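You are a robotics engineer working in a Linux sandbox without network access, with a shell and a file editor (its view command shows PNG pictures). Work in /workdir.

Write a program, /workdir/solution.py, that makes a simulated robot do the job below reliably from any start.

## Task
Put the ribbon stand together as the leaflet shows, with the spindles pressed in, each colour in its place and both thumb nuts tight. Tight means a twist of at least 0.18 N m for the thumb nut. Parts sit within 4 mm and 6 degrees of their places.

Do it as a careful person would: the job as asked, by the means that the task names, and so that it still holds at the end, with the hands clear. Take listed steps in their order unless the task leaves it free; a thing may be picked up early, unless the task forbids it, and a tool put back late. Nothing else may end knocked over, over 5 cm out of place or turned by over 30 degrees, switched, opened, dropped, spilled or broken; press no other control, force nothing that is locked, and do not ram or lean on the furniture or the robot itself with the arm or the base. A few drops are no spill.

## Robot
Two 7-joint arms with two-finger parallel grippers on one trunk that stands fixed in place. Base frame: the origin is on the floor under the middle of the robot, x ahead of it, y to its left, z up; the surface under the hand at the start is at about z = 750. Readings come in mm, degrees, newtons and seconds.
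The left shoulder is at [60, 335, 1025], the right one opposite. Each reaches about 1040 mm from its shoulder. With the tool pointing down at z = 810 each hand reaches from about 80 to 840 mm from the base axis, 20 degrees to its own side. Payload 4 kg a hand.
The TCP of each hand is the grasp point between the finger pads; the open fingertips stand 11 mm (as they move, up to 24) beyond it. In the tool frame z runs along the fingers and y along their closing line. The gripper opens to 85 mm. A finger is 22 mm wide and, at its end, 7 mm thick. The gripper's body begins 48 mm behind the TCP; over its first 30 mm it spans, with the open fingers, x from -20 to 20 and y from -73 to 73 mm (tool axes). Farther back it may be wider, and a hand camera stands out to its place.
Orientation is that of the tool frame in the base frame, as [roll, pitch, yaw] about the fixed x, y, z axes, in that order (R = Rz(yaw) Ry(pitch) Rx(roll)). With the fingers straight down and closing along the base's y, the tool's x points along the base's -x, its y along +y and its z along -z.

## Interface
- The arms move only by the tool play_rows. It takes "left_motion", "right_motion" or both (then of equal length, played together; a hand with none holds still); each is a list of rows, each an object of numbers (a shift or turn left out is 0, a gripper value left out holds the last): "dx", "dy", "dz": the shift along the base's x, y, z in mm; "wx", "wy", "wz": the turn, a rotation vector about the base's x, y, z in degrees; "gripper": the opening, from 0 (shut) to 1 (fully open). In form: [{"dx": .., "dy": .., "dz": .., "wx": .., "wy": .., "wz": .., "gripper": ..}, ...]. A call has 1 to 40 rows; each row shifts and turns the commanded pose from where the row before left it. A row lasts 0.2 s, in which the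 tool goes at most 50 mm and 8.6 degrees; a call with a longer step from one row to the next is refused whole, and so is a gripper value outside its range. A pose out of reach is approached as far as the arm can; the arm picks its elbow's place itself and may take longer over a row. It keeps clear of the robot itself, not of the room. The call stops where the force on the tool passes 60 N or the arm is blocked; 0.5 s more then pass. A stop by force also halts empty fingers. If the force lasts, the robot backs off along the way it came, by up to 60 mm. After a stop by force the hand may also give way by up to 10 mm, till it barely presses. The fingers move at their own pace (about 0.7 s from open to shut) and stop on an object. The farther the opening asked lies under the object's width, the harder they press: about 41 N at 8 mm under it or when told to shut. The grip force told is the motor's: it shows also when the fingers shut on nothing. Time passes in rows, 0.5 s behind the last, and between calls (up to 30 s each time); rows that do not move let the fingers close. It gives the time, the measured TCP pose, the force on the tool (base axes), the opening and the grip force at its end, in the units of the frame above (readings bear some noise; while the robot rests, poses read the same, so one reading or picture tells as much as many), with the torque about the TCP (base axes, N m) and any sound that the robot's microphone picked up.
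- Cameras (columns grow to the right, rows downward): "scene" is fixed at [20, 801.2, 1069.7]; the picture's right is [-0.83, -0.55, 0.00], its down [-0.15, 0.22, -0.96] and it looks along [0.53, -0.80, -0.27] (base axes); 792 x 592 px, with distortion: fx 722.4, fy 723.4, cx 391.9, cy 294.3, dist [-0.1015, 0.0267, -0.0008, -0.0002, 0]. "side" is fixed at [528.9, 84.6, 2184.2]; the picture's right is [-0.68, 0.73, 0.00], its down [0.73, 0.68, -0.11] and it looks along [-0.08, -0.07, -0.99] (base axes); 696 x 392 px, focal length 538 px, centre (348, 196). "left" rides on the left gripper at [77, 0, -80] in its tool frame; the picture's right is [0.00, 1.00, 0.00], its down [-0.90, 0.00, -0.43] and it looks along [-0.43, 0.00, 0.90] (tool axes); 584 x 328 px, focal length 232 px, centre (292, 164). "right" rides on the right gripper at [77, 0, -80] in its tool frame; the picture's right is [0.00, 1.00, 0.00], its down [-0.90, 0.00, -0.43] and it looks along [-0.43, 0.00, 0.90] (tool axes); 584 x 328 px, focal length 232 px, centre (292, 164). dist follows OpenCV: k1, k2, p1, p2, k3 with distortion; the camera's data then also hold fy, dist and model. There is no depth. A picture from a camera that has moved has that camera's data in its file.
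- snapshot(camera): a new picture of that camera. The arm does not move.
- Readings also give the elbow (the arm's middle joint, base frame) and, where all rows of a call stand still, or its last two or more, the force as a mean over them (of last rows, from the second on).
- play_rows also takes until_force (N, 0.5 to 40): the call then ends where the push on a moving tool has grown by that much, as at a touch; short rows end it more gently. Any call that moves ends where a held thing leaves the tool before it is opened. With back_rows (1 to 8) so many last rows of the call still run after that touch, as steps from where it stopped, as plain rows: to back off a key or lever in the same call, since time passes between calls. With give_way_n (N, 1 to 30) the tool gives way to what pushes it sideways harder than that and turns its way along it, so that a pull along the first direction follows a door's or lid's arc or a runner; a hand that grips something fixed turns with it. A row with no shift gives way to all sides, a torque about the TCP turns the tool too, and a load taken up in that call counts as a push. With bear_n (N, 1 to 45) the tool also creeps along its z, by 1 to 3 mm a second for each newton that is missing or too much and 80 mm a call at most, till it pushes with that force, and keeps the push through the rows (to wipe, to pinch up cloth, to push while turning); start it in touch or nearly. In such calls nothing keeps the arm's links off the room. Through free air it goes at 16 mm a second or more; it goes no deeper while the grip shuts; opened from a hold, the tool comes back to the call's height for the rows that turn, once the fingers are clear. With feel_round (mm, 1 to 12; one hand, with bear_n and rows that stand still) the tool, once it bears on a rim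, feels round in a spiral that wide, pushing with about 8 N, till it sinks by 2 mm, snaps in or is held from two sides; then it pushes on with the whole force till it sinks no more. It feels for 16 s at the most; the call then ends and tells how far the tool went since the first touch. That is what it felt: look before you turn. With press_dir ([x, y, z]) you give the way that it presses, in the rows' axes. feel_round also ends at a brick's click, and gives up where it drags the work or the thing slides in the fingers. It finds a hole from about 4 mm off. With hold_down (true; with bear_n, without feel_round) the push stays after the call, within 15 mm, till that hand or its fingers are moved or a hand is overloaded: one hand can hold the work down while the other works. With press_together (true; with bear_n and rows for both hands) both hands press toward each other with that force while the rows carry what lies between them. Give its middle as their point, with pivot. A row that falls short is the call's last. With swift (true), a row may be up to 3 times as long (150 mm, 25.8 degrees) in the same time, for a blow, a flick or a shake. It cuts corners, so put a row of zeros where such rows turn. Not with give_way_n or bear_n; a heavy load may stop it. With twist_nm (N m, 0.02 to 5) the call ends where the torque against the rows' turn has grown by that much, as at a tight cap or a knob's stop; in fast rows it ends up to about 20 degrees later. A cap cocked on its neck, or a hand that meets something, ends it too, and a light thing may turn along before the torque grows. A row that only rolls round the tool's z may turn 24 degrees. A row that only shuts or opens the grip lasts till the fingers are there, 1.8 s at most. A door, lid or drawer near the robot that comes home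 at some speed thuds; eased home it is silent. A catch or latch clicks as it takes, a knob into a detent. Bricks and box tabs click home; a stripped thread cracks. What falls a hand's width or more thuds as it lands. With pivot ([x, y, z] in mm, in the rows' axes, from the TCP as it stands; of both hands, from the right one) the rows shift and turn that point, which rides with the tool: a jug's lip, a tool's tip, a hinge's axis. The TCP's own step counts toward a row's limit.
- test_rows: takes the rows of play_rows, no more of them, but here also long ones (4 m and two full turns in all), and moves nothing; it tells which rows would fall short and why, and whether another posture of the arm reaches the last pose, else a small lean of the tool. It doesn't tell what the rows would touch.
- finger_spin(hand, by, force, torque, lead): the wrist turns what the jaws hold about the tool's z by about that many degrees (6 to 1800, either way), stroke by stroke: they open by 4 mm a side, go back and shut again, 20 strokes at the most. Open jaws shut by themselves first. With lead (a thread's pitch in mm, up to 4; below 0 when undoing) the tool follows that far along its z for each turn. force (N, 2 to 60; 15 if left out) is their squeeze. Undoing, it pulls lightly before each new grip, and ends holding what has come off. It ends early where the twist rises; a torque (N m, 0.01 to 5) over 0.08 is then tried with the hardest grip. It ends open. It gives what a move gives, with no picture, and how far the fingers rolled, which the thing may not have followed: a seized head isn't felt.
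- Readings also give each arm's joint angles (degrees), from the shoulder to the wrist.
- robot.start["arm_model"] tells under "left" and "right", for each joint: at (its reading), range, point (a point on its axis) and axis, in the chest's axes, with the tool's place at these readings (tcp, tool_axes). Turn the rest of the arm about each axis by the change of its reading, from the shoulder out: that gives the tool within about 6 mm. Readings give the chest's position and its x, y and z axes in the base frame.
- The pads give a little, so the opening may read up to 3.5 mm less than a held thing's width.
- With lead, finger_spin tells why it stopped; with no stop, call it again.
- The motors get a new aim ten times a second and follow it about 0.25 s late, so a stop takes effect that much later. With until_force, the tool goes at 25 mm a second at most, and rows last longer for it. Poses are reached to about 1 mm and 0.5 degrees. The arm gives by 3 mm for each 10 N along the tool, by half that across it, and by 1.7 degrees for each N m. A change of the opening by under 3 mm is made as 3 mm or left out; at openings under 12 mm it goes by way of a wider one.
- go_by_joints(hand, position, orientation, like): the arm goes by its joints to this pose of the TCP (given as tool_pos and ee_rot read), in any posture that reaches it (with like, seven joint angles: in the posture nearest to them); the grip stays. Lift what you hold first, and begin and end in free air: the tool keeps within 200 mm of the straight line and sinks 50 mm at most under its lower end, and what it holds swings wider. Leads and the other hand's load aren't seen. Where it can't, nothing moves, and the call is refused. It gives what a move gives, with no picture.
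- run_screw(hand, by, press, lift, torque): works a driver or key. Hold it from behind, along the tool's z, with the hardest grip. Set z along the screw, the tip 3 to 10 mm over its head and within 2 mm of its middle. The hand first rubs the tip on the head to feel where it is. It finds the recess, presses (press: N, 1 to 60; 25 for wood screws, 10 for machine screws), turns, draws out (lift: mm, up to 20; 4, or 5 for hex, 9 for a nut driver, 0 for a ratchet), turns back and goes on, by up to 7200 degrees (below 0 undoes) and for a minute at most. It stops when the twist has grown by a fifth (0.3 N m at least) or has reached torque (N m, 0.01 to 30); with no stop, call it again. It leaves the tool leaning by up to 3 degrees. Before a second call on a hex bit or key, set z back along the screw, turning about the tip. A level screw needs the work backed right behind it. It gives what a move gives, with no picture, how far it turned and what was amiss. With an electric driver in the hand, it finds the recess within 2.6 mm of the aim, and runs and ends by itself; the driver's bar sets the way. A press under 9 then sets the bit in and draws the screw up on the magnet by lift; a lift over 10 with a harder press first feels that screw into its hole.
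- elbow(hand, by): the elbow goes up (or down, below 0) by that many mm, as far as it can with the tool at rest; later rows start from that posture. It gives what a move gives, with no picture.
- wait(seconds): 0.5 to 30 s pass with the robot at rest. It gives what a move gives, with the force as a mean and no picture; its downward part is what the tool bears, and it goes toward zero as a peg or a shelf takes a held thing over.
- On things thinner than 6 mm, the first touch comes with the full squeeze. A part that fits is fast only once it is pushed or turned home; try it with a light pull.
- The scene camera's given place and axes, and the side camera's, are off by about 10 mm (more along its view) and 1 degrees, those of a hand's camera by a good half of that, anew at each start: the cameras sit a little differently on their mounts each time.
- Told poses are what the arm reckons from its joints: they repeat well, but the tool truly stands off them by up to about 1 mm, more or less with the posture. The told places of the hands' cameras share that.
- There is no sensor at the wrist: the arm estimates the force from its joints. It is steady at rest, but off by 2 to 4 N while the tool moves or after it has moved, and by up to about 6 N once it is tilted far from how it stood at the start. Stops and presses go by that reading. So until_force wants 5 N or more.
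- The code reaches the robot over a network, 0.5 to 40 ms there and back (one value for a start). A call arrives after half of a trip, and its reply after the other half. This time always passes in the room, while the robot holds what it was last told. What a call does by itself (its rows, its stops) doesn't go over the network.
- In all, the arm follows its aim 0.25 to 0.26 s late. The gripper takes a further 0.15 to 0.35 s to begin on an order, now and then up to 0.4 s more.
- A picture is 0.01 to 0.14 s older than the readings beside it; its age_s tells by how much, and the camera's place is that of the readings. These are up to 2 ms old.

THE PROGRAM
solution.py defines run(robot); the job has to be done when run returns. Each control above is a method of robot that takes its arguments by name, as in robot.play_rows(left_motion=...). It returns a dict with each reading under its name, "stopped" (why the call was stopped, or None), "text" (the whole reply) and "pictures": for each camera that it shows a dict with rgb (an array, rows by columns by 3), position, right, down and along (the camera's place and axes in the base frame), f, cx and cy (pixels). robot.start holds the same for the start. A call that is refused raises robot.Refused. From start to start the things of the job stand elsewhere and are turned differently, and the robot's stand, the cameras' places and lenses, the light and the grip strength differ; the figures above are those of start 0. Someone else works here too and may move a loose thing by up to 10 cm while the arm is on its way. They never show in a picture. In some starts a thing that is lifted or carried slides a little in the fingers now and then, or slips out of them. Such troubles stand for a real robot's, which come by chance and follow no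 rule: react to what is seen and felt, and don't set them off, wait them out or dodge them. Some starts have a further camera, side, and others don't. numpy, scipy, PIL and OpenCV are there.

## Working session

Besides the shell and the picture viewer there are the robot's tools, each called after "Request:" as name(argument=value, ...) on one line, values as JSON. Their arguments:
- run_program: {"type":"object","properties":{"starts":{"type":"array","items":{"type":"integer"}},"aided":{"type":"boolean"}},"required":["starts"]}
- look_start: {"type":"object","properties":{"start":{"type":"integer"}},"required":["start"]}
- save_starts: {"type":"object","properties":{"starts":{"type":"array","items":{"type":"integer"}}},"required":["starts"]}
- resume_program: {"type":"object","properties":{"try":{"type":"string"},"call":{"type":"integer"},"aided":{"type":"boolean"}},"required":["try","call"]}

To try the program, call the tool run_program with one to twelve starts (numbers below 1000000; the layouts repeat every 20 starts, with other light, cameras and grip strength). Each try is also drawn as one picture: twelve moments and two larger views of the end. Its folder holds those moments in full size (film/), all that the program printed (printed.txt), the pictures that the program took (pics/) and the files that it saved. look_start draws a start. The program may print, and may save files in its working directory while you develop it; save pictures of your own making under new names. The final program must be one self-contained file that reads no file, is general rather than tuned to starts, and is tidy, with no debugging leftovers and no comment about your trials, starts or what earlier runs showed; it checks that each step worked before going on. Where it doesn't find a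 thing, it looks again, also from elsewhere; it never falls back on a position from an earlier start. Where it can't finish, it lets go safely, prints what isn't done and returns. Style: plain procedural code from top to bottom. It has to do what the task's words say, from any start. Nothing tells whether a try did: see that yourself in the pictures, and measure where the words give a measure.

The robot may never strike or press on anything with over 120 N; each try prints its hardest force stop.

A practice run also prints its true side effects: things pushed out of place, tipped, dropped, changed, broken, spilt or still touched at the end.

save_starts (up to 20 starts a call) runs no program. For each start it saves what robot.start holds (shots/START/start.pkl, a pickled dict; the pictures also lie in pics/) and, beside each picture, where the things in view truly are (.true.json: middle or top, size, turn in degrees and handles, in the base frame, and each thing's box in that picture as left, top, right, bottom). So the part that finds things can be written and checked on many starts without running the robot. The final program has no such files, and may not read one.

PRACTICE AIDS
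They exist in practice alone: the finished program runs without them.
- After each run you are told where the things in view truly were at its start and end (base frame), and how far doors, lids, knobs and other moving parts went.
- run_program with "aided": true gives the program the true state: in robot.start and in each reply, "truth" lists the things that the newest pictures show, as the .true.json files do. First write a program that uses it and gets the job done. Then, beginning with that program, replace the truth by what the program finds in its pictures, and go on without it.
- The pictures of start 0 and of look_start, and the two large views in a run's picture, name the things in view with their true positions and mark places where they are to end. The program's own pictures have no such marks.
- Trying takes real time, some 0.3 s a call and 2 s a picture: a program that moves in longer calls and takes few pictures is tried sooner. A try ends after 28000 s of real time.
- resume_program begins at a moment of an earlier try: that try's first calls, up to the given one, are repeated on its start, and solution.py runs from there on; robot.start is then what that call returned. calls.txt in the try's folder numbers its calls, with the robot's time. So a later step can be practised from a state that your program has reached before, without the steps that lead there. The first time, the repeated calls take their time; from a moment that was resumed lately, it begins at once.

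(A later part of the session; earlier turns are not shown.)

View /workdir/v/a.png

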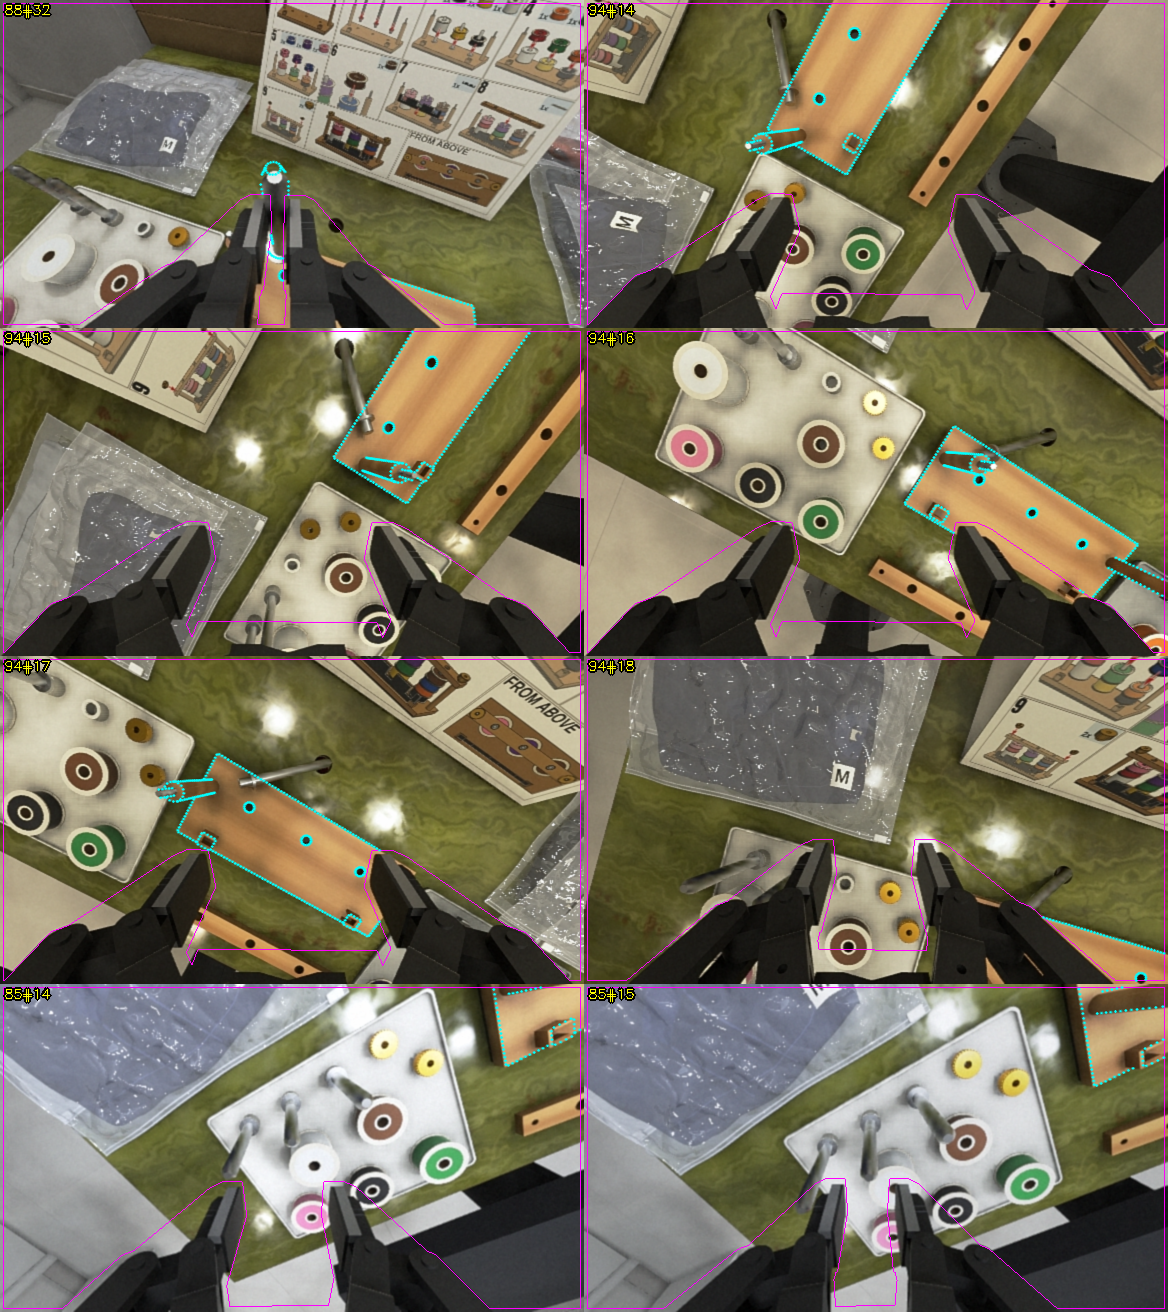

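```bash
cd /workdir && ls && wc -l src/*.py && cat src/a_geom.py src/b_vision.py
```

```text
build.sh
cal0.pkl
col.pkl
core.py
drops.py
ed.py
exp_drop.py
exp_long.py
exp_mishap.py
lg.sh
lib0.py
lib1.py
lying.pkl
mont.py
mot.py
off.py
ov.sh
p1.py
p2.py
p3.py
pics
runs
sec.sh
shots
solution.py
src
src_015
src_017
start0
sv.py
t1.py
t10.py
t11.py
t12.py
t13.py
t14.py
t15.py
t16.py
t17.py
t18.py
t19.py
t2.py
t20.py
t21.py
t22.py
t23.py
t24.py
t25.py
t26.py
t27.py
t28.py
t29.py
t3.py
t30.py
t31.py
t32.py
t33.py
t34.py
t35.py
t36.py
t37.py
t38.py
t39.py
t4.py
t40.py
t41.py
t42.py
t43.py
t44.py
t5.py
t50.py
t51.py
t52.py
t53.py
t54.py
t55.py
t56.py
t57.py
t58.py
t59.py
t6.py
t60.py
t61.py
t62.py
t63.py
t64.py
t65.py
t66.py
t67.py
t68.py
t69.py
t7.py
t70.py
t71.py
t72.py
t73.py
t8.py
t9.py
tilted.pkl
tr.py
v
vz.py
  165 src/a_geom.py
  357 src/b_vision.py
  219 src/c_find.py
  171 src/d_move.py
  165 src/e_plan.py
  450 src/f_job.py
   71 src/z_dev.py
 1598 total
"""Puts the ribbon stand together with two arms and their hand cameras.

Lengths are in mm, angles in degrees. A hand's pose is [x, y, z, yaw, lean, roll]: yaw is the side its camera is
on, and lean tips the fingers toward that side. A thing is a dict with its kind, the middle of its foot (at), its
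axes and its state (loose, lost, held or placed).
"""
import colorsys
import functools
import itertools
import math

import cv2
import numpy as np
from scipy.optimize import least_squares
from scipy.spatial.transform import Rotation

HANDS = ('left', 'right')
UP = np.array([0., 0., 1.])
TABLE, TRAY = 750., 754.
WORKSPACE = (260, 900, -540, 680)

# The stand's x points from the guide to the spindles, its y to the leaflet's left.
BASE_TOP, POST_TOP, STUD_TOP = 20.5, 115., 137.
SPINDLE_X, SPINDLE_YS, POST_YS, GUIDE_X, CHANNEL_YS = 18., (82., 0., -82.), (132., -132.), -42., (105.3, -105.3)
SPINDLE_FOOT, COLLAR_TOP = 7., 24.
STACKS = (('white', 'red', 'pink'), ('yellow', 'green', 'purple'), ('black', 'orange', 'blue', 'brown'))
SPOOL_HEIGHTS = dict(white=42, yellow=28, black=21, red=21, green=28, orange=21, pink=21, purple=28, blue=21, brown=21)

state = {'aim': {}, 'mount': {}, 'working': None, 'snaps': 0, 'cups': []}
things = {}


# ---------------------------------------------------------------- shapes

def polyline(corners, spacing=4.):
    """Rows of a point and its tangent along a closed polygon."""
    corners = np.array(corners, float)
    rows = []
    for a, b in zip(corners, np.roll(corners, -1, 0)):
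        length = np.linalg.norm(b - a)
        n = max(1, int(length / spacing))
        rows += [np.r_[a + (b - a) * (i + .5) / n, (b - a) / length] for i in range(n)]
    return np.array(rows)


def ring(x, y, z, radius, spacing=3.5):
    """Rows of a point and its tangent along a level circle."""
    a = np.linspace(0, 2 * np.pi, max(16, int(2 * np.pi * radius / spacing)), endpoint=False)
    return np.c_[x + radius * np.cos(a), y + radius * np.sin(a), z + 0 * a, -np.sin(a), np.cos(a), 0 * a]


def rectangle(x, y, z, hx, hy):
    return polyline([(x - hx, y - hy, z), (x + hx, y - hy, z), (x + hx, y + hy, z), (x - hx, y + hy, z)])


def shape(edges, rods=(), boxes=(), flanks=(), rims=()):
    """A kind of thing. Its bulk is rods (x, y, radius, foot, top) and boxes (x, y, half x, half y, foot, top). What shows
    of it is sharp edges, round flanks (x, y, radius at the foot and at the top, foot, top) and thin rims (radius, foot, top)."""
    return dict(edges=np.vstack(edges), rods=rods, boxes=boxes, flanks=flanks, rims=rims)


def build_shapes():
    posts = [(SPINDLE_X, y, radius, foot, top) for y in POST_YS for radius, foot, top in ((8, BASE_TOP, POST_TOP), (3, POST_TOP, STUD_TOP))]
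    comb = [(-110, 0), (-110, 40)]
    for y in (-82, 0, 82):
        comb += [(y - 13, 40), (y - 13, 16), (y + 13, 16), (y + 13, 40)]
    comb += [(110, 40), (110, 0)]
    shapes = dict(
        stand=shape([rectangle(0, 0, BASE_TOP, 55, 145)] + [ring(SPINDLE_X, y, BASE_TOP, 6.2) for y in SPINDLE_YS]
                    + [ring(SPINDLE_X, y, POST_TOP, 8) for y in POST_YS] + [rectangle(GUIDE_X, y, 34, 8.2, 9.2) for y in CHANNEL_YS],
                    rods=posts, boxes=[(0, 0, 55, 145, 0, BASE_TOP)] + [(GUIDE_X, y, 8.2, 9.2, BASE_TOP, 34) for y in CHANNEL_YS],
                    flanks=[(x, y, radius, radius, foot, top) for x, y, radius, foot, top in posts]),
        spindle=shape([ring(0, 0, 0, 6), ring(0, 0, 119, 3)],
                      rods=[(0, 0, 6, 0, 110), (0, 0, 4.5, 110, 114), (0, 0, 3, 114, 119), (0, 0, 11, 14, 17)],
                      flanks=[(0, 0, 6, 6, 0, 14), (0, 0, 6, 6, 17, 110), (0, 0, 6, 3, 110, 119)], rims=[(11, 14, 17)]),
        guide=shape([polyline([(x, y, z) for y, z in comb]) for x in (-4, 4)]
                    + [[(x, y, z, 1, 0, 0) for y, z in comb for x in np.arange(-2.5, 3)]],
                    boxes=[(0, 0, 4, 110, 0, 16)] + [(0, y, 4, half, 14, 40) for y, half in ((-102.5, 7.5), (-41, 28), (41, 28), (102.5, 7.5))]),
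        bar=shape([rectangle(0, 0, 12, 14, 145)] + [ring(0, y, 12, 7) for y in SPINDLE_YS] + [ring(0, y, 12, 3.6) for y in POST_YS],
                  boxes=[(0, 0, 14, 145, 0, 12)]),
        nut=shape([ring(0, 0, 14.3, 3.6), ring(0, 0, 14.3, 13)], rods=[(0, 0, 13, 6, 14.3), (0, 0, 6, 0, 6)]),
        cup=shape([ring(0, 0, 14, 10)], rods=[(0, 0, 10, 0, 14)]))
    for colour, height in SPOOL_HEIGHTS.items():
        radii = (6.4, 28) if colour == 'white' else (6.4, 9.2, 21.6, 28)
        shapes[colour] = shape([ring(0, 0, height, radius) for radius in radii], rods=[(0, 0, 28, 0, height)])
    return shapes


SHAPES = build_shapes()


def about_z(angle):
    return Rotation.from_euler('z', angle, degrees=True).as_matrix()


def tipped(angle):
    """The axes of a thing whose top is tipped toward x by this angle."""
    return Rotation.from_euler('y', angle, degrees=True).as_matrix()


def tilt_of(thing):
    return math.degrees(math.acos(np.clip(thing['axes'][2, 2], -1, 1)))


def height_of(kind):
    return SHAPES[kind]['edges'][:, 2].max()


def middle_of(thing):
    return thing['at'] + thing['axes'][:, 2] * height_of(thing['kind']) / 2


def solids(thing):
    """The convex parts of a thing, each given by points on it."""
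    form = SHAPES[thing['kind']]
    parts = [[rectangle(x, y, z, hx, hy) for z in ends] for x, y, hx, hy, *ends in form['boxes']]
    parts += [[ring(x, y, z, radius) for z in ends] for x, y, radius, *ends in form['rods']]
    return [np.vstack(part)[:, :3] @ thing['axes'].T + thing['at'] for part in parts]


def bottom_and_top(thing):
    heights = np.vstack(solids(thing))[:, 2]
    return heights.min(), heights.max()


def is_long(thing):
    return bool(SHAPES[thing['kind']]['boxes'])


def is_upright(thing):
    return tilt_of(thing) < 5


def heading(vector):
    return math.degrees(math.atan2(vector[1], vector[0]))


def wrapped(angle):
    return (angle + 180) % 360 - 180


def tool_axes(pose):
    return Rotation.from_euler('ZXY', [pose[3], pose[5], -pose[4]], degrees=True).as_matrix() @ np.diag([1., -1., -1.])


def fingertip(opening):
    """How far the fingertips stand beyond the TCP."""
    return math.sqrt(57.15 ** 2 - (opening / 2 - 5.5) ** 2) - 32.9


def gripper_parts(opening):
    """The gripper as convex outlines in the tool's y and z, each with its extent along x."""
    pad, tip = opening / 2, fingertip(opening)
    swing = math.radians(34) - math.asin((pad - 5.5) / 57.15)
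    knuckle_y, knuckle_z = 30.6 + 31.8 * math.cos(swing), -83 + 31.8 * math.sin(swing)
    finger = [(pad, tip), (pad + 7, tip), (pad + 12, tip - 5), (pad + 30, tip - 48), (pad, tip - 38)]
    outer = [(pad + 1, tip - 38), (pad + 14, tip - 38), (pad + 30, tip - 48), (knuckle_y + 6, knuckle_z + 4),
             (knuckle_y + 4, knuckle_z - 7), (26, -90)]
    inner = [(pad + 2, tip - 39), (pad + 14, tip - 41), (pad + 14, tip - 49), (18, -82), (6, -82), (6, -72)]
    parts = [([(side * y, z) for y, z in outline], -half, half)
             for side in (-1, 1) for outline, half in ((finger, 11), (outer, 13), (inner, 20))]
    for half_y, z0, z1, x0, x1 in ((22, -48, -80, -20, 20), (40, -76, -200, -40, 40), (28, -74, -120, -60, -28),
                                   (46, -68, -115, 40, 100), (40, -200, -355, -48, 48)):
        parts.append(([(-half_y, z0), (half_y, z0), (half_y, z1), (-half_y, z1)], x0, x1))
    return parts


# ---------------------------------------------------------------- seeing

def make_view(hand, picture, pose, opening):
    """A picture with its camera's place and a mask of what the gripper leaves free."""
    rgb = picture['rgb']
    if picture.get('dist') is not None:
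        lens = np.array([[picture['f'], 0, picture['cx']], [0, picture.get('fy', picture['f']), picture['cy']], [0, 0, 1]])
        rgb = cv2.undistort(rgb, lens, np.array(picture['dist'], float), None, np.array([lens[0], [0, picture['f'], picture['cy']], lens[2]]))
    view = dict(hand=hand, pose=pose, rgb=cv2.GaussianBlur(rgb.astype(np.float32), (0, 0), .6), f=picture['f'],
                centre=np.array([picture['cx'], picture['cy']]) - .5)
    place_camera(view, *state['mount'][hand])
    fingers = [np.array([(x, y, z) for y, z in outline for x in (x0, x1)]) @ tool_axes(pose).T + pose[:3]
               for outline, x0, x1 in gripper_parts(opening)[:7]]
    view['free'] = cv2.erode(left_free(view, fingers), np.ones((3, 7), np.uint8))
    view['free'][:3] = view['free'][-3:] = view['free'][:, :3] = view['free'][:, -3:] = 0
    return view


def left_free(view, covers):
    """A mask of the picture without these convex solids, each given by points."""
    free = np.ones(view['rgb'].shape[:2], np.float32)
    for points in covers:
        if ((points - view['eye']) @ view['axes'][:, 2]).min() > 1:
            cv2.fillConvexPoly(free, cv2.convexHull(project(view, points).round().astype(np.int32)), 0)
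    return free


def place_camera(view, offset, axes):
    tool = tool_axes(view['pose'])
    view['eye'], view['axes'] = view['pose'][:3] + tool @ offset, tool @ axes


def project(view, points):
    q = (points - view['eye']) @ view['axes']
    return q[..., :2] / np.maximum(q[..., 2:], 1) * view['f'] + view['centre']


def unproject(view, pixel, z):
    ray = view['axes'] @ np.r_[(pixel - view['centre']) / view['f'], 1]
    return view['eye'] + ray * (z - view['eye'][2]) / ray[2]


def sample(image, pixels, border=cv2.BORDER_CONSTANT):
    flat = pixels.astype(np.float32).reshape(len(pixels), -1, 2)
    values = cv2.remap(image, flat, None, cv2.INTER_LINEAR, borderMode=border)
    return values.reshape(pixels.shape[:-1] + image.shape[2:])


def contour(thing, eye):
    """Points on a thing's edges and round outlines as seen from the eye, and their tangents."""
    form, eye = SHAPES[thing['kind']], (eye - thing['at']) @ thing['axes']
    rows = [form['edges']]
    for radius, foot, top in form['rims']:
        rim = ring(0, 0, top, radius, 1.7)
        rim[(rim[:, :2] @ eye[:2] > radius ** 2) == (eye[2] > top), 2] = foot
        rows.append(rim)
    for x, y, foot_radius, top_radius, foot, top in form['flanks']:
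        slope, toward = (top_radius - foot_radius) / (top - foot), math.atan2(eye[1] - y, eye[0] - x)
        spread = math.acos(np.clip((foot_radius + slope * (eye[2] - foot)) / (math.hypot(eye[0] - x, eye[1] - y) + 1e-6), -1, 1))
        if .8 < spread < 2.6:
            rises = np.linspace(1.5, top - foot - 1.5, max(5, int((top - foot) / 4)))[:, None]
            for a in (toward - spread, toward + spread):
                outward = np.array([math.cos(a), math.sin(a), 0])
                rows.append(np.hstack([[x, y, foot] + outward * foot_radius + rises * (UP + slope * outward), 0 * rises + UP + slope * outward]))
        elif slope:
            rows.append(ring(x, y, foot, foot_radius))
    rows = np.vstack(rows)
    return rows[:, :3] @ thing['axes'].T + thing['at'], rows[:, 3:] @ thing['axes'].T


def hidden(points, eye, blockers):
    """Which points lie behind or inside one of the blockers."""
    blocked = np.zeros(len(points), bool)
    for thing in blockers:
        form = SHAPES[thing['kind']]
        start, rays = (eye - thing['at']) @ thing['axes'], (points - eye) @ thing['axes'] + 1e-9
        parts = [(x, y, r, r, foot, top, True) for x, y, r, foot, top in form['rods']] + [box + (False,) for box in form['boxes']]
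        for x, y, hx, hy, foot, top, is_round in parts:
            middle, half = np.array([x, y, (foot + top) / 2]) - start, np.array([hx, hy, (top - foot) / 2]) - .4
            near, far = (middle - half * np.sign(rays)) / rays, (middle + half * np.sign(rays)) / rays
            enter, leave = near.max(1), np.minimum(far.min(1), 1)
            if is_round:
                square = (rays[:, :2] ** 2).sum(1)
                closest = rays[:, :2] @ middle[:2] / square
                chord = np.sqrt(np.maximum(0, closest ** 2 - (middle[:2] @ middle[:2] - half[0] ** 2) / square))
                enter, leave = np.maximum(enter, closest - chord), np.minimum(leave, closest + chord)
            blocked |= enter < leave
    return blocked


def visible(points, view, blockers):
    return (sample(view['free'], project(view, points)) > .99) & ~hidden(points, view['eye'], blockers)


def known_things(group=()):
    return list(group) + [t for t in things.values() if t['state'] != 'lost' and not any(t is g for g in group)]


def edge_profiles(group, views, moves, reach):
    """For each visible contour point: how far the moves shift it across its edge, and the edge strength along there."""
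    shifts, strengths = [], []
    offsets = np.arange(-reach - 1, reach + 1.01, .25)
    for view in views:
        points, tangents = map(np.vstack, zip(*(contour(thing, view['eye']) for thing in group)))
        keep = visible(points, view, known_things(group))
        along = project(view, points + tangents) - project(view, points)
        keep &= np.linalg.norm(along, axis=1) > .25 * view['f'] / np.linalg.norm(points - view['eye'], axis=1)
        if not keep.any():
            continue
        points, along = points[keep], along[keep] / np.linalg.norm(along[keep], axis=1, keepdims=True)
        pixels, across = project(view, points), along[:, ::-1] * [1, -1]
        shifts.append(np.stack([((project(view, points + m[:3] + np.cross(m[3:], points - group[0]['at'])) - pixels) * across).sum(1)
                                for m in moves], 1))
        line = pixels[:, None] + across[:, None] * offsets[:, None]
        colours = sum(sample(view['rgb'], line + along[:, None] * s, cv2.BORDER_REPLICATE) for s in (-1, 0, 1)) / 3
        strength = np.linalg.norm(colours[:, 6:] - colours[:, :-6], axis=2)
        strengths.append(strength * (sample(view['free'], line[:, 3:-3]) > .5))
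    if not shifts:
        return np.zeros((0, len(moves))), None, None
    return np.vstack(shifts), np.vstack(strengths), offsets[3:-3]


def displace(group, move):
    turn, pivot = Rotation.from_rotvec(move[3:]).as_matrix(), group[0]['at']
    for thing in group:
        thing['at'], thing['axes'] = pivot + turn @ (thing['at'] - pivot) + move[:3], turn @ thing['axes']


def edge_peaks(strength, offsets):
    """The offset of each profile's nearest clear peak, and its weight."""
    inner = strength[:, 1:-1]
    peaks = inner * ((inner >= strength[:, :-2]) & (inner > strength[:, 2:]))
    i = (np.sqrt(peaks) * np.exp(-(offsets[1:-1] / 1.8) ** 2)).argmax(1)
    before, top, after = (strength[np.arange(len(i)), i + k] for k in range(3))
    fine = np.clip((after - before) / (2 * (2 * top - before - after) + 1e-6), -.5, .5)
    found = peaks[np.arange(len(i)), i]
    return offsets[i + 1] + .25 * fine, found ** 2 / (found ** 2 + 10 ** 2)


def fit(group, views, moves, span):
    """Moves a rigid group of things by up to span units of each move till its contour lies on the edges in the views.

    Returns the share of the visible contour that has an edge under it, and the number of contour points seen."""
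    moves = np.array(moves, float)
    shifts, strength, offsets = edge_profiles(group, views, moves, 3)
    if len(shifts) < 12:
        return 0., 0
    total = np.zeros(len(moves))
    if span:
        reach = min(60, math.ceil(np.abs(shifts).sum(1).max() * span)) + 2
        shifts, strength, offsets = edge_profiles(group, views, moves, reach)
        crest = np.maximum(0, strength - cv2.blur(strength, (25, 1)))
        crest = cv2.GaussianBlur(crest / (crest + 8), (0, 0), sigmaX=2, sigmaY=.01)
        steps = np.linspace(-span, span, 2 * min(10, math.ceil(span * 1.5)) + 1)
        trials = np.array(list(itertools.product(steps, repeat=len(moves))))
        some = np.arange(0, len(shifts), 1 + len(shifts) // 400)
        index = np.clip(((trials @ shifts[some].T - offsets[0]) * 4).round().astype(int), 0, len(offsets) - 1)
        total = trials[(crest[some, index].mean(1) - .01 * np.linalg.norm(trials, axis=1) / span).argmax()]
        displace(group, total @ moves)
    for _ in range(3):
        shifts, strength, offsets = edge_profiles(group, views, moves, 3)
        if len(shifts) < 12:
            return 0., 0
        found, weight = edge_peaks(strength, offsets)
        step = np.zeros(len(moves))
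        for scale in (1.5, 1., .7, .5, .5):
            w = weight / (1 + ((found - shifts @ step) / scale) ** 2)
            step = np.linalg.solve(shifts.T @ (shifts * w[:, None]) + .5 * np.eye(len(moves)), shifts.T @ (w * found) - .1 * total)
        displace(group, step @ moves)
        total = total + step
    return float(np.mean(weight * np.exp(-((found - shifts @ step) / .9) ** 2))), len(found)


SLIDES = [(1, 0, 0, 0, 0, 0), (0, 1, 0, 0, 0, 0), (0, 0, 3, 0, 0, 0)]


def turn_about(thing, axis, point):
    """The move that turns a thing about an axis through a point, so that its ends go about 1 mm."""
    size = max(25, np.linalg.norm(SHAPES[thing['kind']]['edges'][:, :3] @ thing['axes'].T + thing['at'] - point, axis=1).max())
    return np.r_[np.cross(axis, thing['at'] - point), axis] / size


def flat_moves(thing):
    """Sliding on a level surface and, unless the thing stands upright and is round, turning on it."""
    return SLIDES[:2] + [turn_about(thing, UP, middle_of(thing))] * (is_long(thing) or not is_upright(thing))


def fit_freely(thing, views, span):
    """Fits a round thing that may lie at any height and tilt, and notes how well it fits."""
    for reach in (span, span / 2) * (span > 0) + (0,):
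        tips = [turn_about(thing, axis, middle_of(thing)) for axis in thing['axes'].T[:2]]
        rise = [(0, 0, 1.5, 0, 0, 0)]
        if reach:
            fit([thing], views, rise + tips, reach)
            fit([thing], views, rise + SLIDES[:2], reach)
    thing['quality'], thing['seen'] = fit([thing], views, rise + SLIDES[:2] + tips, 0)


def level_grid(region, z, cell):
    x, y = np.meshgrid(np.arange(region[0], region[1], cell), np.arange(region[2], region[3], cell), indexing='ij')
    return np.stack([x, y, np.full_like(x, z, float)], -1)


def edge_field(view, grid):
    """The edges of a view laid on a level grid, as vectors of twice their direction, and where the view shows the grid."""
    pixels = project(view, grid)
    colours = cv2.GaussianBlur(sample(view['rgb'], pixels, cv2.BORDER_REPLICATE), (0, 0), .5)
    free = cv2.erode(sample(view['free'], pixels), np.ones((3, 3)))
    gx, gy = cv2.Sobel(colours, -1, 0, 1, scale=.25), cv2.Sobel(colours, -1, 1, 0, scale=.25)
    xx, yy, xy = (gx * gx).sum(2), (gy * gy).sum(2), (gx * gy).sum(2)
    return np.dstack([yy - xx, -2 * xy]) * (free / (xx + yy + 25 ** 2))[..., None], free


def doubled(tangents):
    return np.stack([tangents[..., 0] ** 2 - tangents[..., 1] ** 2, 2 * tangents[..., 0] * tangents[..., 1]], -1)


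def upright_rod_scores(views, region, cell, thing):
    """How much each place of the region looks like an upright spindle."""
    total, seen, heights = 0, 0, thing['at'][2] + np.arange(35, 115, 15)
    for view, z in itertools.product(views, heights):
        grid = level_grid(region, z, cell)
        field, free = edge_field(view, grid)
        away = grid[..., :2] - view['eye'][:2]
        distance = np.linalg.norm(away, axis=2, keepdims=True) + 1e-6
        cells, side = (grid[..., 1::-1] - grid[0, 0, 1::-1]) / cell, away / distance * [1, -1] * 6 / cell
        sides = [(sample(field, cells + s * side) * doubled(away / distance)).sum(2) for s in (-1, 1)]
        free = free * (distance[..., 0] > 15)
        total, seen = total + np.minimum(*sides) * free, seen + free
    return total / (seen + .15 * len(views) * len(heights)), 0 * total


def outline_scores(views, region, cell, thing):
    """How much each place of the region looks like the thing from above, at the best turn, and that turn."""
    turns = range(0, 180, 2) if is_long(thing) else range(0, 360, 15) if tilt_of(thing) else [0]
    points, tangents = contour(thing, thing['at'] + 5000 * UP)
    level_part = np.linalg.norm(tangents[:, :2], axis=1)
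    keep = ~hidden(points, thing['at'] + 5000 * UP, [thing]) & (level_part > .5)
    points, tangents = points[keep], tangents[keep] / level_part[keep, None]
    half = int(np.linalg.norm(points[:, :2], axis=1).max() / cell) + 2
    levels = (points[:, 2] / 6).round()
    levels = [levels == level for level in set(levels) if (levels == level).mean() > (.05 if tilt_of(thing) else .15)]
    fields = []
    for level in levels:
        layers, free = zip(*(edge_field(view, level_grid(region, points[level, 2].mean(), cell)) for view in views))
        fields.append(cv2.GaussianBlur(sum(layers) / np.maximum(1, sum(free))[..., None], (0, 0), .5))
    scores = np.zeros((len(turns),) + fields[0].shape[:2], np.float32)
    for (i, turn), (level, field) in itertools.product(enumerate(turns), list(zip(levels, fields))):
        kernel = np.zeros((2 * half + 1, 2 * half + 1, 2), np.float32)
        cells = ((points[level] @ about_z(turn).T)[:, :2] / cell).round().astype(int) + half
        np.add.at(kernel, tuple(cells.T), doubled(tangents[level] @ about_z(turn).T))
        scores[i] += sum(cv2.filter2D(field[..., k], -1, kernel[..., k], borderType=cv2.BORDER_CONSTANT) for k in (0, 1))
    return scores.max(0) / sum(level.sum() for level in levels), np.array(turns)[scores.argmax(0)]


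def candidates(kind, views, region, count, heights, tilts=(0,)):
    """The places in the region where a thing of this kind fits the views best, at one of the heights and tilts.

    The height is that of an upright thing's foot, or of a tilted thing's middle."""
    cell, models, scores, turns = 2.5 if SHAPES[kind]['boxes'] else 1.5, [], [], []
    for z, tilt in itertools.product(heights, tilts):
        model = dict(kind=kind, at=z * UP - tipped(tilt)[:, 2] * height_of(kind) / 2 * (tilt > 0), axes=tipped(tilt), state='loose')
        score, turn = (upright_rod_scores if kind == 'spindle' else outline_scores)(views, region, cell, model)
        grid = level_grid(region, z + (12 if tilt else 2), cell).reshape(-1, 3)
        taken = hidden(grid, grid.mean(0) + 50000 * UP, known_things()).reshape(score.shape)
        score[cv2.dilate(taken.astype(np.uint8), np.ones((7, 7))) > 0] = -1
        models, scores, turns = models + [model], scores + [score], turns + [turn]
    best, found = np.max(scores, 0), []
    while len(found) < count and best.max() > .08:
        i, j = np.unravel_index(best.argmax(), best.shape)
        k = np.argmax([score[i, j] for score in scores])
        trials = []
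        for flip in (0, 180) if kind == 'stand' else (0,):
            turn = about_z(turns[k][i, j] + flip)
            thing = dict(models[k], at=turn @ models[k]['at'] + [region[0] + i * cell, region[2] + j * cell, 0], axes=turn @ models[k]['axes'])
            if tilt_of(thing):
                fit_freely(thing, views, 4)
            else:
                thing['quality'], thing['seen'] = fit([thing], views, flat_moves(thing), 10 if kind in ('guide', 'spindle') else 4)
            trials.append(dict(thing, score=best[i, j]))
        found += trials
        cv2.circle(best, (int(j), int(i)), int(18 / cell), -1, -1)
    return found


def tones(view):
    """A view as lightness, yellowness and a mask of what neither the gripper nor a known thing on the table covers."""
    covers = [solid for thing in known_things() for solid in solids(thing)[thing['kind'] == 'stand':]]
    rgb = view['rgb'] + 12
    light = rgb.mean(2)
    return np.dstack([2 * np.log(light), 2.5 * (rgb[..., :2].mean(2) - rgb[..., 2]) / light, view['free'] * left_free(view, covers)])


def rod_contrast(views, rods, spacing):
    """How much each rod (its middle, and its heading and slope in degrees) stands out as a grey band of a spindle's size."""
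    turn, slope = np.radians(rods[:, 3:].T)
    axis = np.c_[np.cos(turn) * np.cos(slope), np.sin(turn) * np.cos(slope), np.sin(slope)]
    stations, total, seen = np.arange(spacing / 2 - 72, 72, spacing), 0, 0
    for view in views:
        across = np.cross(axis, rods[:, :3] - view['eye'])
        across = project(view, rods[:, :3] + across / np.linalg.norm(across, axis=1, keepdims=True)) - project(view, rods[:, :3])
        line = project(view, rods[:, None, :3] + stations[:, None] * axis[:, None])
        light, yellow, free = sample(view['tones'], line[:, :, None] + np.c_[[-10, -3.5, 0, 3.5, 10]] * across[:, None, None]).T
        sides = [np.minimum(1, np.abs(light[1:4] - light[k]) * np.clip(1.6 - yellow[k], .3, 1) + np.maximum(0, yellow[k] - yellow[1:4]))
                 for k in (0, 4)]
        grey, alike = np.clip(2 - 1.6 * np.abs(yellow[1:4].mean(0)), 0, 1), np.clip(1.2 - .7 * np.abs(yellow[0] - yellow[4]), .4, 1)
        shown = free.min(0) > .9
        total, seen = total + np.mean(sides, 1).min(0) * grey * alike * shown, seen + shown
    return np.where(np.abs(stations) < 60, 1, -1) @ (total / np.maximum(seen, 2.5)) * spacing / 120


def lying_spindles(views, region):
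    """The places in the region where a lying spindle fits the views best."""
    views, dice, found = [dict(view, tones=tones(view)) for view in views], np.random.default_rng(0), []
    rods = dice.uniform([region[0], region[2], TABLE + 7, 0, -8], [region[1], region[3], TABLE + 35, 180, 8], (200000, 5))
    scores = np.concatenate([rod_contrast(views, some, 12) for some in np.split(rods, 20)])
    for _ in range(14):
        rod = rods[scores.argmax()]
        scores[(np.linalg.norm((rods - rod)[:, :2], axis=1) < 35) & (np.abs(wrapped(2 * (rods - rod)[:, 3])) < 40)] = -1
        spread = dice.normal(size=(500, 5)) * [14, 3, 8, 4, 9]
        trials = rod + np.c_[spread[:, :3] @ about_z(rod[3]).T, spread[:, 3:]]
        for _ in range(6):
            best = trials[np.argsort(-rod_contrast(views, trials, 4))[:40]]
            trials = dice.multivariate_normal(best.mean(0), 1.6 * np.cov(best.T), 250)
        rod = best.mean(0)
        for flip in (0, 180):
            axes = about_z(rod[3]) @ tipped(90 - rod[4] + flip)
            for back in height_of('spindle') / 2 + np.array([-18, 0, 18]):
                found.append(dict(kind='spindle', at=rod[:3] - axes[:, 2] * back, axes=axes, state='loose'))
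                fit(found[-1:], views, [np.r_[axes[:, 2], 0, 0, 0]], 10)
                fit_freely(found[-1], views, 0)
    return found


def bare_places(views):
    """The roomiest places on the near half of the green table, away from its edges and from all that is on it."""
    grid, green, seen = level_grid((260, things['stand']['at'][0] + 50, -720, 850), TABLE + 1, 5), 0, 0
    for view in views:
        (r, g, b), free = np.moveaxis(sample(view['rgb'], project(view, grid)), 2, 0), sample(view['free'], project(view, grid))
        green, seen = green + free * (b < .75 * g) * (r < 1.15 * g), seen + free
    taken = hidden(grid.reshape(-1, 3) + 8 * UP, grid.mean((0, 1)) + 50000 * UP, known_things()).reshape(seen.shape)
    bare = cv2.medianBlur(((green > .4 * seen) & ~taken).astype(np.uint8), 3)
    room, places = 5 * cv2.distanceTransform(np.pad(bare, 1), cv2.DIST_L2, 5)[1:-1, 1:-1], []
    while room.max() > 50:
        i, j = np.unravel_index(room.argmax(), room.shape)
        places.append(grid[i, j] - UP)
        cv2.circle(room, (int(j), int(i)), 16, 0, -1)
    return places


def colours_at(thing, local_points, views):
    """The colours that the views show at these points of a thing, view by view."""
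    points = np.array(local_points, float)[:, :3] @ thing['axes'].T + thing['at']
    shown = [(view, visible(points, view, known_things([thing]))) for view in views]
    return [sample(view['rgb'], project(view, points[keep])) for view, keep in shown if keep.mean() > .3]
```

```bash
cd /workdir && cat src/c_find.py
```

```text
# ---------------------------------------------------------------- finding things

# The ranges of hue, saturation and brightness of each spool's label, taken relative to the flange beside it.
LABELS = dict(
    white=((-60, 300), (0, .13), (.98, 1.25)), black=((-60, 300), (0, .22), (.1, .48)), pink=((-48, -10), (.14, .5), (.7, 1.1)),
    red=((-9, 8), (.45, .85), (.55, 1.05)), brown=((10, 34), (.25, .65), (.3, .8)), orange=((14, 44), (.35, .9), (.8, 1.1)),
    yellow=((44, 68), (.2, .85), (.85, 1.1)), green=((110, 155), (.28, .7), (.4, .9)), blue=((208, 238), (.38, .85), (.6, 1.05)),
    purple=((252, 288), (.3, .7), (.4, .95)))
LEAST_QUALITY = dict(stand=.4, bar=.45, guide=.5, spindle=.45, nut=.42, white=.35)


def spool_colour(thing, views):
    """The colour of the spool whose top lies where this thing's top does, or None if there is none."""
    circles = [np.r_[0, 0, SPOOL_HEIGHTS[thing['kind']]] + radius * ring(0, 0, 0, 1, .2)[:, :3] for radius in (24.8, 18.5, 3)]
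    circles = [thing['at'] + circle @ thing['axes'].T for circle in circles]
    ratios = []
    for view in views:
        flange, label, hole = (sample(view['rgb'], project(view, circle)) for circle in circles)
        shown = [visible(circle, view, known_things([thing])) for circle in circles]
        both = shown[0] & shown[1]
        if both.mean() > .3:
            cream = np.median(flange[both], 0)
            has_hole = shown[2].mean() < .3 or thing['state'] == 'placed' or np.percentile(hole[shown[2]], 30) < .6 * cream.mean()
            if has_hole and cream.min() > max(60, .68 * cream.max()):
                ratios.append(np.median(label[both] / (flange[both] + 1), 0))
    if not ratios:
        return None
    hue, saturation, brightness = colorsys.rgb_to_hsv(*np.median(ratios, 0))
    tint = ((hue * 360 + 60) % 360 - 60, saturation, brightness)
    return next((colour for colour, ranges in LABELS.items() if all(a <= x <= b for x, (a, b) in zip(tint, ranges))), None)


def looks_right(thing, views, expected=False):
    """Whether a fitted thing has edges and colours enough to be the real one. Where it is expected, less will do."""
    kind = thing['kind']
    if thing['quality'] < LEAST_QUALITY.get(kind, .45) - .12 * (expected and not is_upright(thing)) or thing['seen'] < 20:
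        return False
    if kind in LABELS:
        colour = spool_colour(thing, views)
        return colour == kind or (expected and colour is None and thing['quality'] > .6)
    probes = dict(stand=rectangle(0, 0, BASE_TOP, 48, 138), bar=rectangle(0, 0, 12, 10, 138), guide=rectangle(0, 0, 40, 1, 65),
                  nut=ring(0, 0, 14.3, 10), spindle=ring(0, 0, 119, 1))[kind]
    shown = colours_at(thing, probes, views)
    tints = [np.median(colours, 0) + 1 for colours in shown]
    if kind in ('stand', 'bar'):
        return any(r > g > b and b < .8 * r for r, g, b in tints)
    if kind == 'nut':
        return any(b < .88 * min(r, g) and r > .95 * g for r, g, b in tints)
    return all(tint.min() > .6 * tint.max() for tint in tints) or kind == 'spindle'


def floor_under(thing, views):
    """The height of what a loose round thing stands on: the green table or a grey tray."""
    form = SHAPES[thing['kind']]
    shown = colours_at(thing, ring(0, 0, 0, max(rod[2] for rod in form['rods']) + 4), views)
    green = np.mean([np.mean(c[:, 2] < .75 * c[:, 1]) for c in shown]) if shown else 0
    return TABLE if green > .6 else TRAY


def settle(thing, views, kind, floor):
    """Refits a found thing as this kind on this floor, with its top on the same line of sight."""
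    top = thing['at'] + UP * SHAPES[thing['kind']]['edges'][:, 2].max()
    height = SHAPES[kind]['edges'][:, 2].max()
    places = [unproject(view, project(view, top), floor + height) for view in views if visible(top[None], view, [])[0]]
    thing.update(kind=kind, at=np.r_[np.mean(places or [top], 0)[:2], floor])
    thing['quality'], thing['seen'] = fit([thing], views, flat_moves(thing), 3)


def find_spools(views, region, found):
    """Adds the upright spools in the region to those found so far, keeping the best seen one of each colour."""
    for thing in candidates('red', views, region, 9, [TRAY + 3]) + candidates('white', views, region, 9, [TRAY]):
        colour = spool_colour(thing, views) if thing['quality'] > .25 else None
        if colour and (colour == 'white') == (thing['kind'] == 'white'):
            settle(thing, views, colour, TRAY)
            if floor_under(thing, views) == TABLE:
                settle(thing, views, colour, TABLE)
            if looks_right(thing, views) and thing['quality'] * thing['seen'] > found.get(colour, {}).get('weight', 0):
                found[colour] = dict(thing, weight=thing['quality'] * thing['seen'])
    return found


def find(kind, views, region, floors=None):
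    """The upright things of a kind in the region that aren't known yet, the likeliest first."""
    found = candidates(kind, views, region, 2 if kind == 'stand' else 10, floors or [TABLE if kind in ('stand', 'bar') else TRAY])
    for thing in found:
        if kind == 'nut' and thing['quality'] > .25 and floor_under(thing, views) == TABLE:
            settle(thing, views, kind, TABLE)
    return likeliest(found, views)


def find_fallen(kind, views, region):
    """The things of a kind in the region that lean, lie or stand on the stand's base, the likeliest first."""
    found = find(kind, views, region, [TABLE + BASE_TOP])
    if kind == 'spindle':
        found += lying_spindles(views, region)
    elif not SHAPES[kind]['boxes']:
        found += candidates(kind, views, region, 6, TRAY + height_of(kind) / 2 + np.array([5, 15, 25, 35]), (10, 28, 46, 64))
    return likeliest(found, views)


def likeliest(found, views):
    """Those of the found things that look right and don't coincide with a known thing, the best fitting first."""
    known = [middle_of(thing) for thing in known_things()]
    found = [thing for thing in found if all(np.linalg.norm(middle_of(thing) - middle) > 15 for middle in known)]
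    return sorted((thing for thing in found if looks_right(thing, views)), key=lambda thing: -thing['quality'] * thing['seen'] ** .3)


def around(point, reach):
    return (max(WORKSPACE[0], point[0] - reach), min(WORKSPACE[1], point[0] + reach),
            max(WORKSPACE[2], point[1] - reach), min(WORKSPACE[3], point[1] + reach))


def note(thing, found):
    thing.update(at=found['at'], axes=found['axes'], quality=found['quality'], state='loose')


def spot(thing, views, region):
    """Finds a loose thing in the views: where it was last seen, or else in the region. Returns whether it did."""
    thing['state'] = 'lost'
    if 'at' in thing:
        trial = dict(thing)
        trial['quality'], trial['seen'] = fit([trial], views, flat_moves(trial), 4)
        if looks_right(trial, views, expected=True):
            note(thing, trial)
            return True
    if thing['kind'] in SPOOL_HEIGHTS:
        for colour, found in find_spools(views, region, {}).items():
            if things[colour]['state'] in ('loose', 'lost'):
                note(things[colour], found)
    else:
        for found in find(thing['kind'], views, region)[:1]:
            note(thing, found)
    return thing['state'] == 'loose'


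def spot_stand(views):
    """Finds the stand, with all that is on it, in the views. Returns whether it did."""
    stand = things['stand']
    group = [stand] + [thing for thing in things.values() if thing['state'] == 'placed']
    before, slides = dict(stand), SLIDES[:2] + [(0, 0, .5, 0, 0, 0)]

    def set_stand(place):
        stand.update(at=np.r_[place['at'][:2], TABLE], axes=place['axes'])
        for thing in group[1:]:
            thing.update(seated(thing))

    def fit_stand(place, span, least_seen):
        set_stand(place)
        quality, seen = fit(group, views, slides + flat_moves(stand)[2:], span)
        return quality * (seen > least_seen), seen, dict(stand)

    quality, seen, best = fit_stand(before, 4, 40)
    turn = wrapped(heading(best['axes'][:, 0]) - heading(before['axes'][:, 0]))
    if quality < .42:
        for thing in group:
            thing['state'] = 'lost'
        places = candidates('stand', views, around(before['at'], 280), 3, [TABLE])
        for thing in group:
            thing['state'] = 'loose' if thing is stand else 'placed'
        quality, seen, best = max((fit_stand(place, 3, 100) for place in places), key=lambda entry: entry[0], default=(0, 0, None))
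    elif abs(turn) < 2.5:  # The less a picture shows of the stand, the less it tells about a small turn.
        set_stand(dict(best, axes=about_z(-turn / (1 + (seen / 400) ** 2)) @ best['axes']))
        fit(group, views, slides, 1)
        best = dict(stand)
    set_stand(before if quality < .42 else best)
    return quality >= .42


def spot_in_hand(thing, view):
    """Measures how a held thing sits between the fingers. Its height and tilt are only changed if it clearly slid."""
    tool = tool_axes(view['pose'])
    arm = thing['at'] - view['pose'][:3] - tool[:, 2] * 12
    size = max(60, np.linalg.norm(SHAPES[thing['kind']]['edges'][:, :3], axis=1).max())
    level = [np.r_[np.cross(tool[:, 1], UP), 0, 0, 0]]
    sliding = [np.r_[np.cross(tool[:, 1], arm), tool[:, 1]] / size, np.r_[UP, 0, 0, 0]]
    sideways = [np.r_[tool[:, 1], 0, 0, 0], np.r_[np.cross(UP, arm), UP] / size / 2][:1 + is_long(thing)]
    kept, slid = dict(thing), dict(thing)
    for trial, moves, span in ((kept, level, 4), (slid, level + sliding, 8)):
        fit([trial], [view], moves, span)
        trial['quality'], trial['seen'] = fit([trial], [view], moves + sideways, 1)
    tilt = math.degrees(Rotation.from_matrix(slid['axes'].T @ kept['axes']).magnitude())
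    changed = abs(slid['at'][2] - kept['at'][2]) > 2.5 or tilt > 2.5
    gain = (slid['quality'] * slid['seen'] - kept['quality'] * kept['seen']) / max(1, slid['seen'], kept['seen'])
    best = slid if changed and gain > (.03 if thing['blocked'] else .15) else kept
    if best['quality'] > .35:
        thing.update(at=best['at'], axes=best['axes'], grip=((best['at'] - view['pose'][:3]) @ tool, tool.T @ best['axes']))
    return best['quality'] > .35


def calibrate(hand, views):
    """Corrects the camera's mount till the spools stand at the same places in all views. Returns the misfit left."""
    offset, axes = state['mount'][hand]
    sightings = []
    for view in views:
        for thing in candidates('red', [view], WORKSPACE, 7, [TRAY + 3]):
            quality, seen = fit([thing], [view], SLIDES, 1)
            quality, seen = fit([thing], [view], SLIDES, 0)
            colour = spool_colour(thing, [view]) if quality > .55 and seen > 90 else None
            top = (thing['at'] + UP * SPOOL_HEIGHTS['red'] - view['eye']) @ view['axes']
            if colour not in (None, 'white') and np.linalg.norm(top) < 420:
                sightings.append((view, colour, top, TRAY + SPOOL_HEIGHTS[colour]))
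    colours = np.array([s[1] for s in sightings])
    if len(sightings) < len(set(colours)) + 5:
        return math.inf

    def misfit(x):
        state['mount'][hand] = offset + x[:3], axes @ Rotation.from_rotvec(x[3:], degrees=True).as_matrix()
        for view in views:
            place_camera(view, *state['mount'][hand])
        tops = [view['eye'] + view['axes'] @ top for view, _, top, _ in sightings]
        places = np.array([unproject(view, project(view, top), z)[:2] for (view, _, _, z), top in zip(sightings, tops)])
        places -= [places[colours == colour].mean(0) for colour in colours]
        heights = np.array([top[2] - s[3] for s, top in zip(sightings, tops)])
        return np.r_[places.ravel(), heights / 10, x[:3] / 20, x[3:] / 2]

    correction = least_squares(misfit, np.zeros(6), loss='soft_l1', f_scale=.4).x
    return float(np.median(np.abs(misfit(correction)[:2 * len(sightings)])))
```

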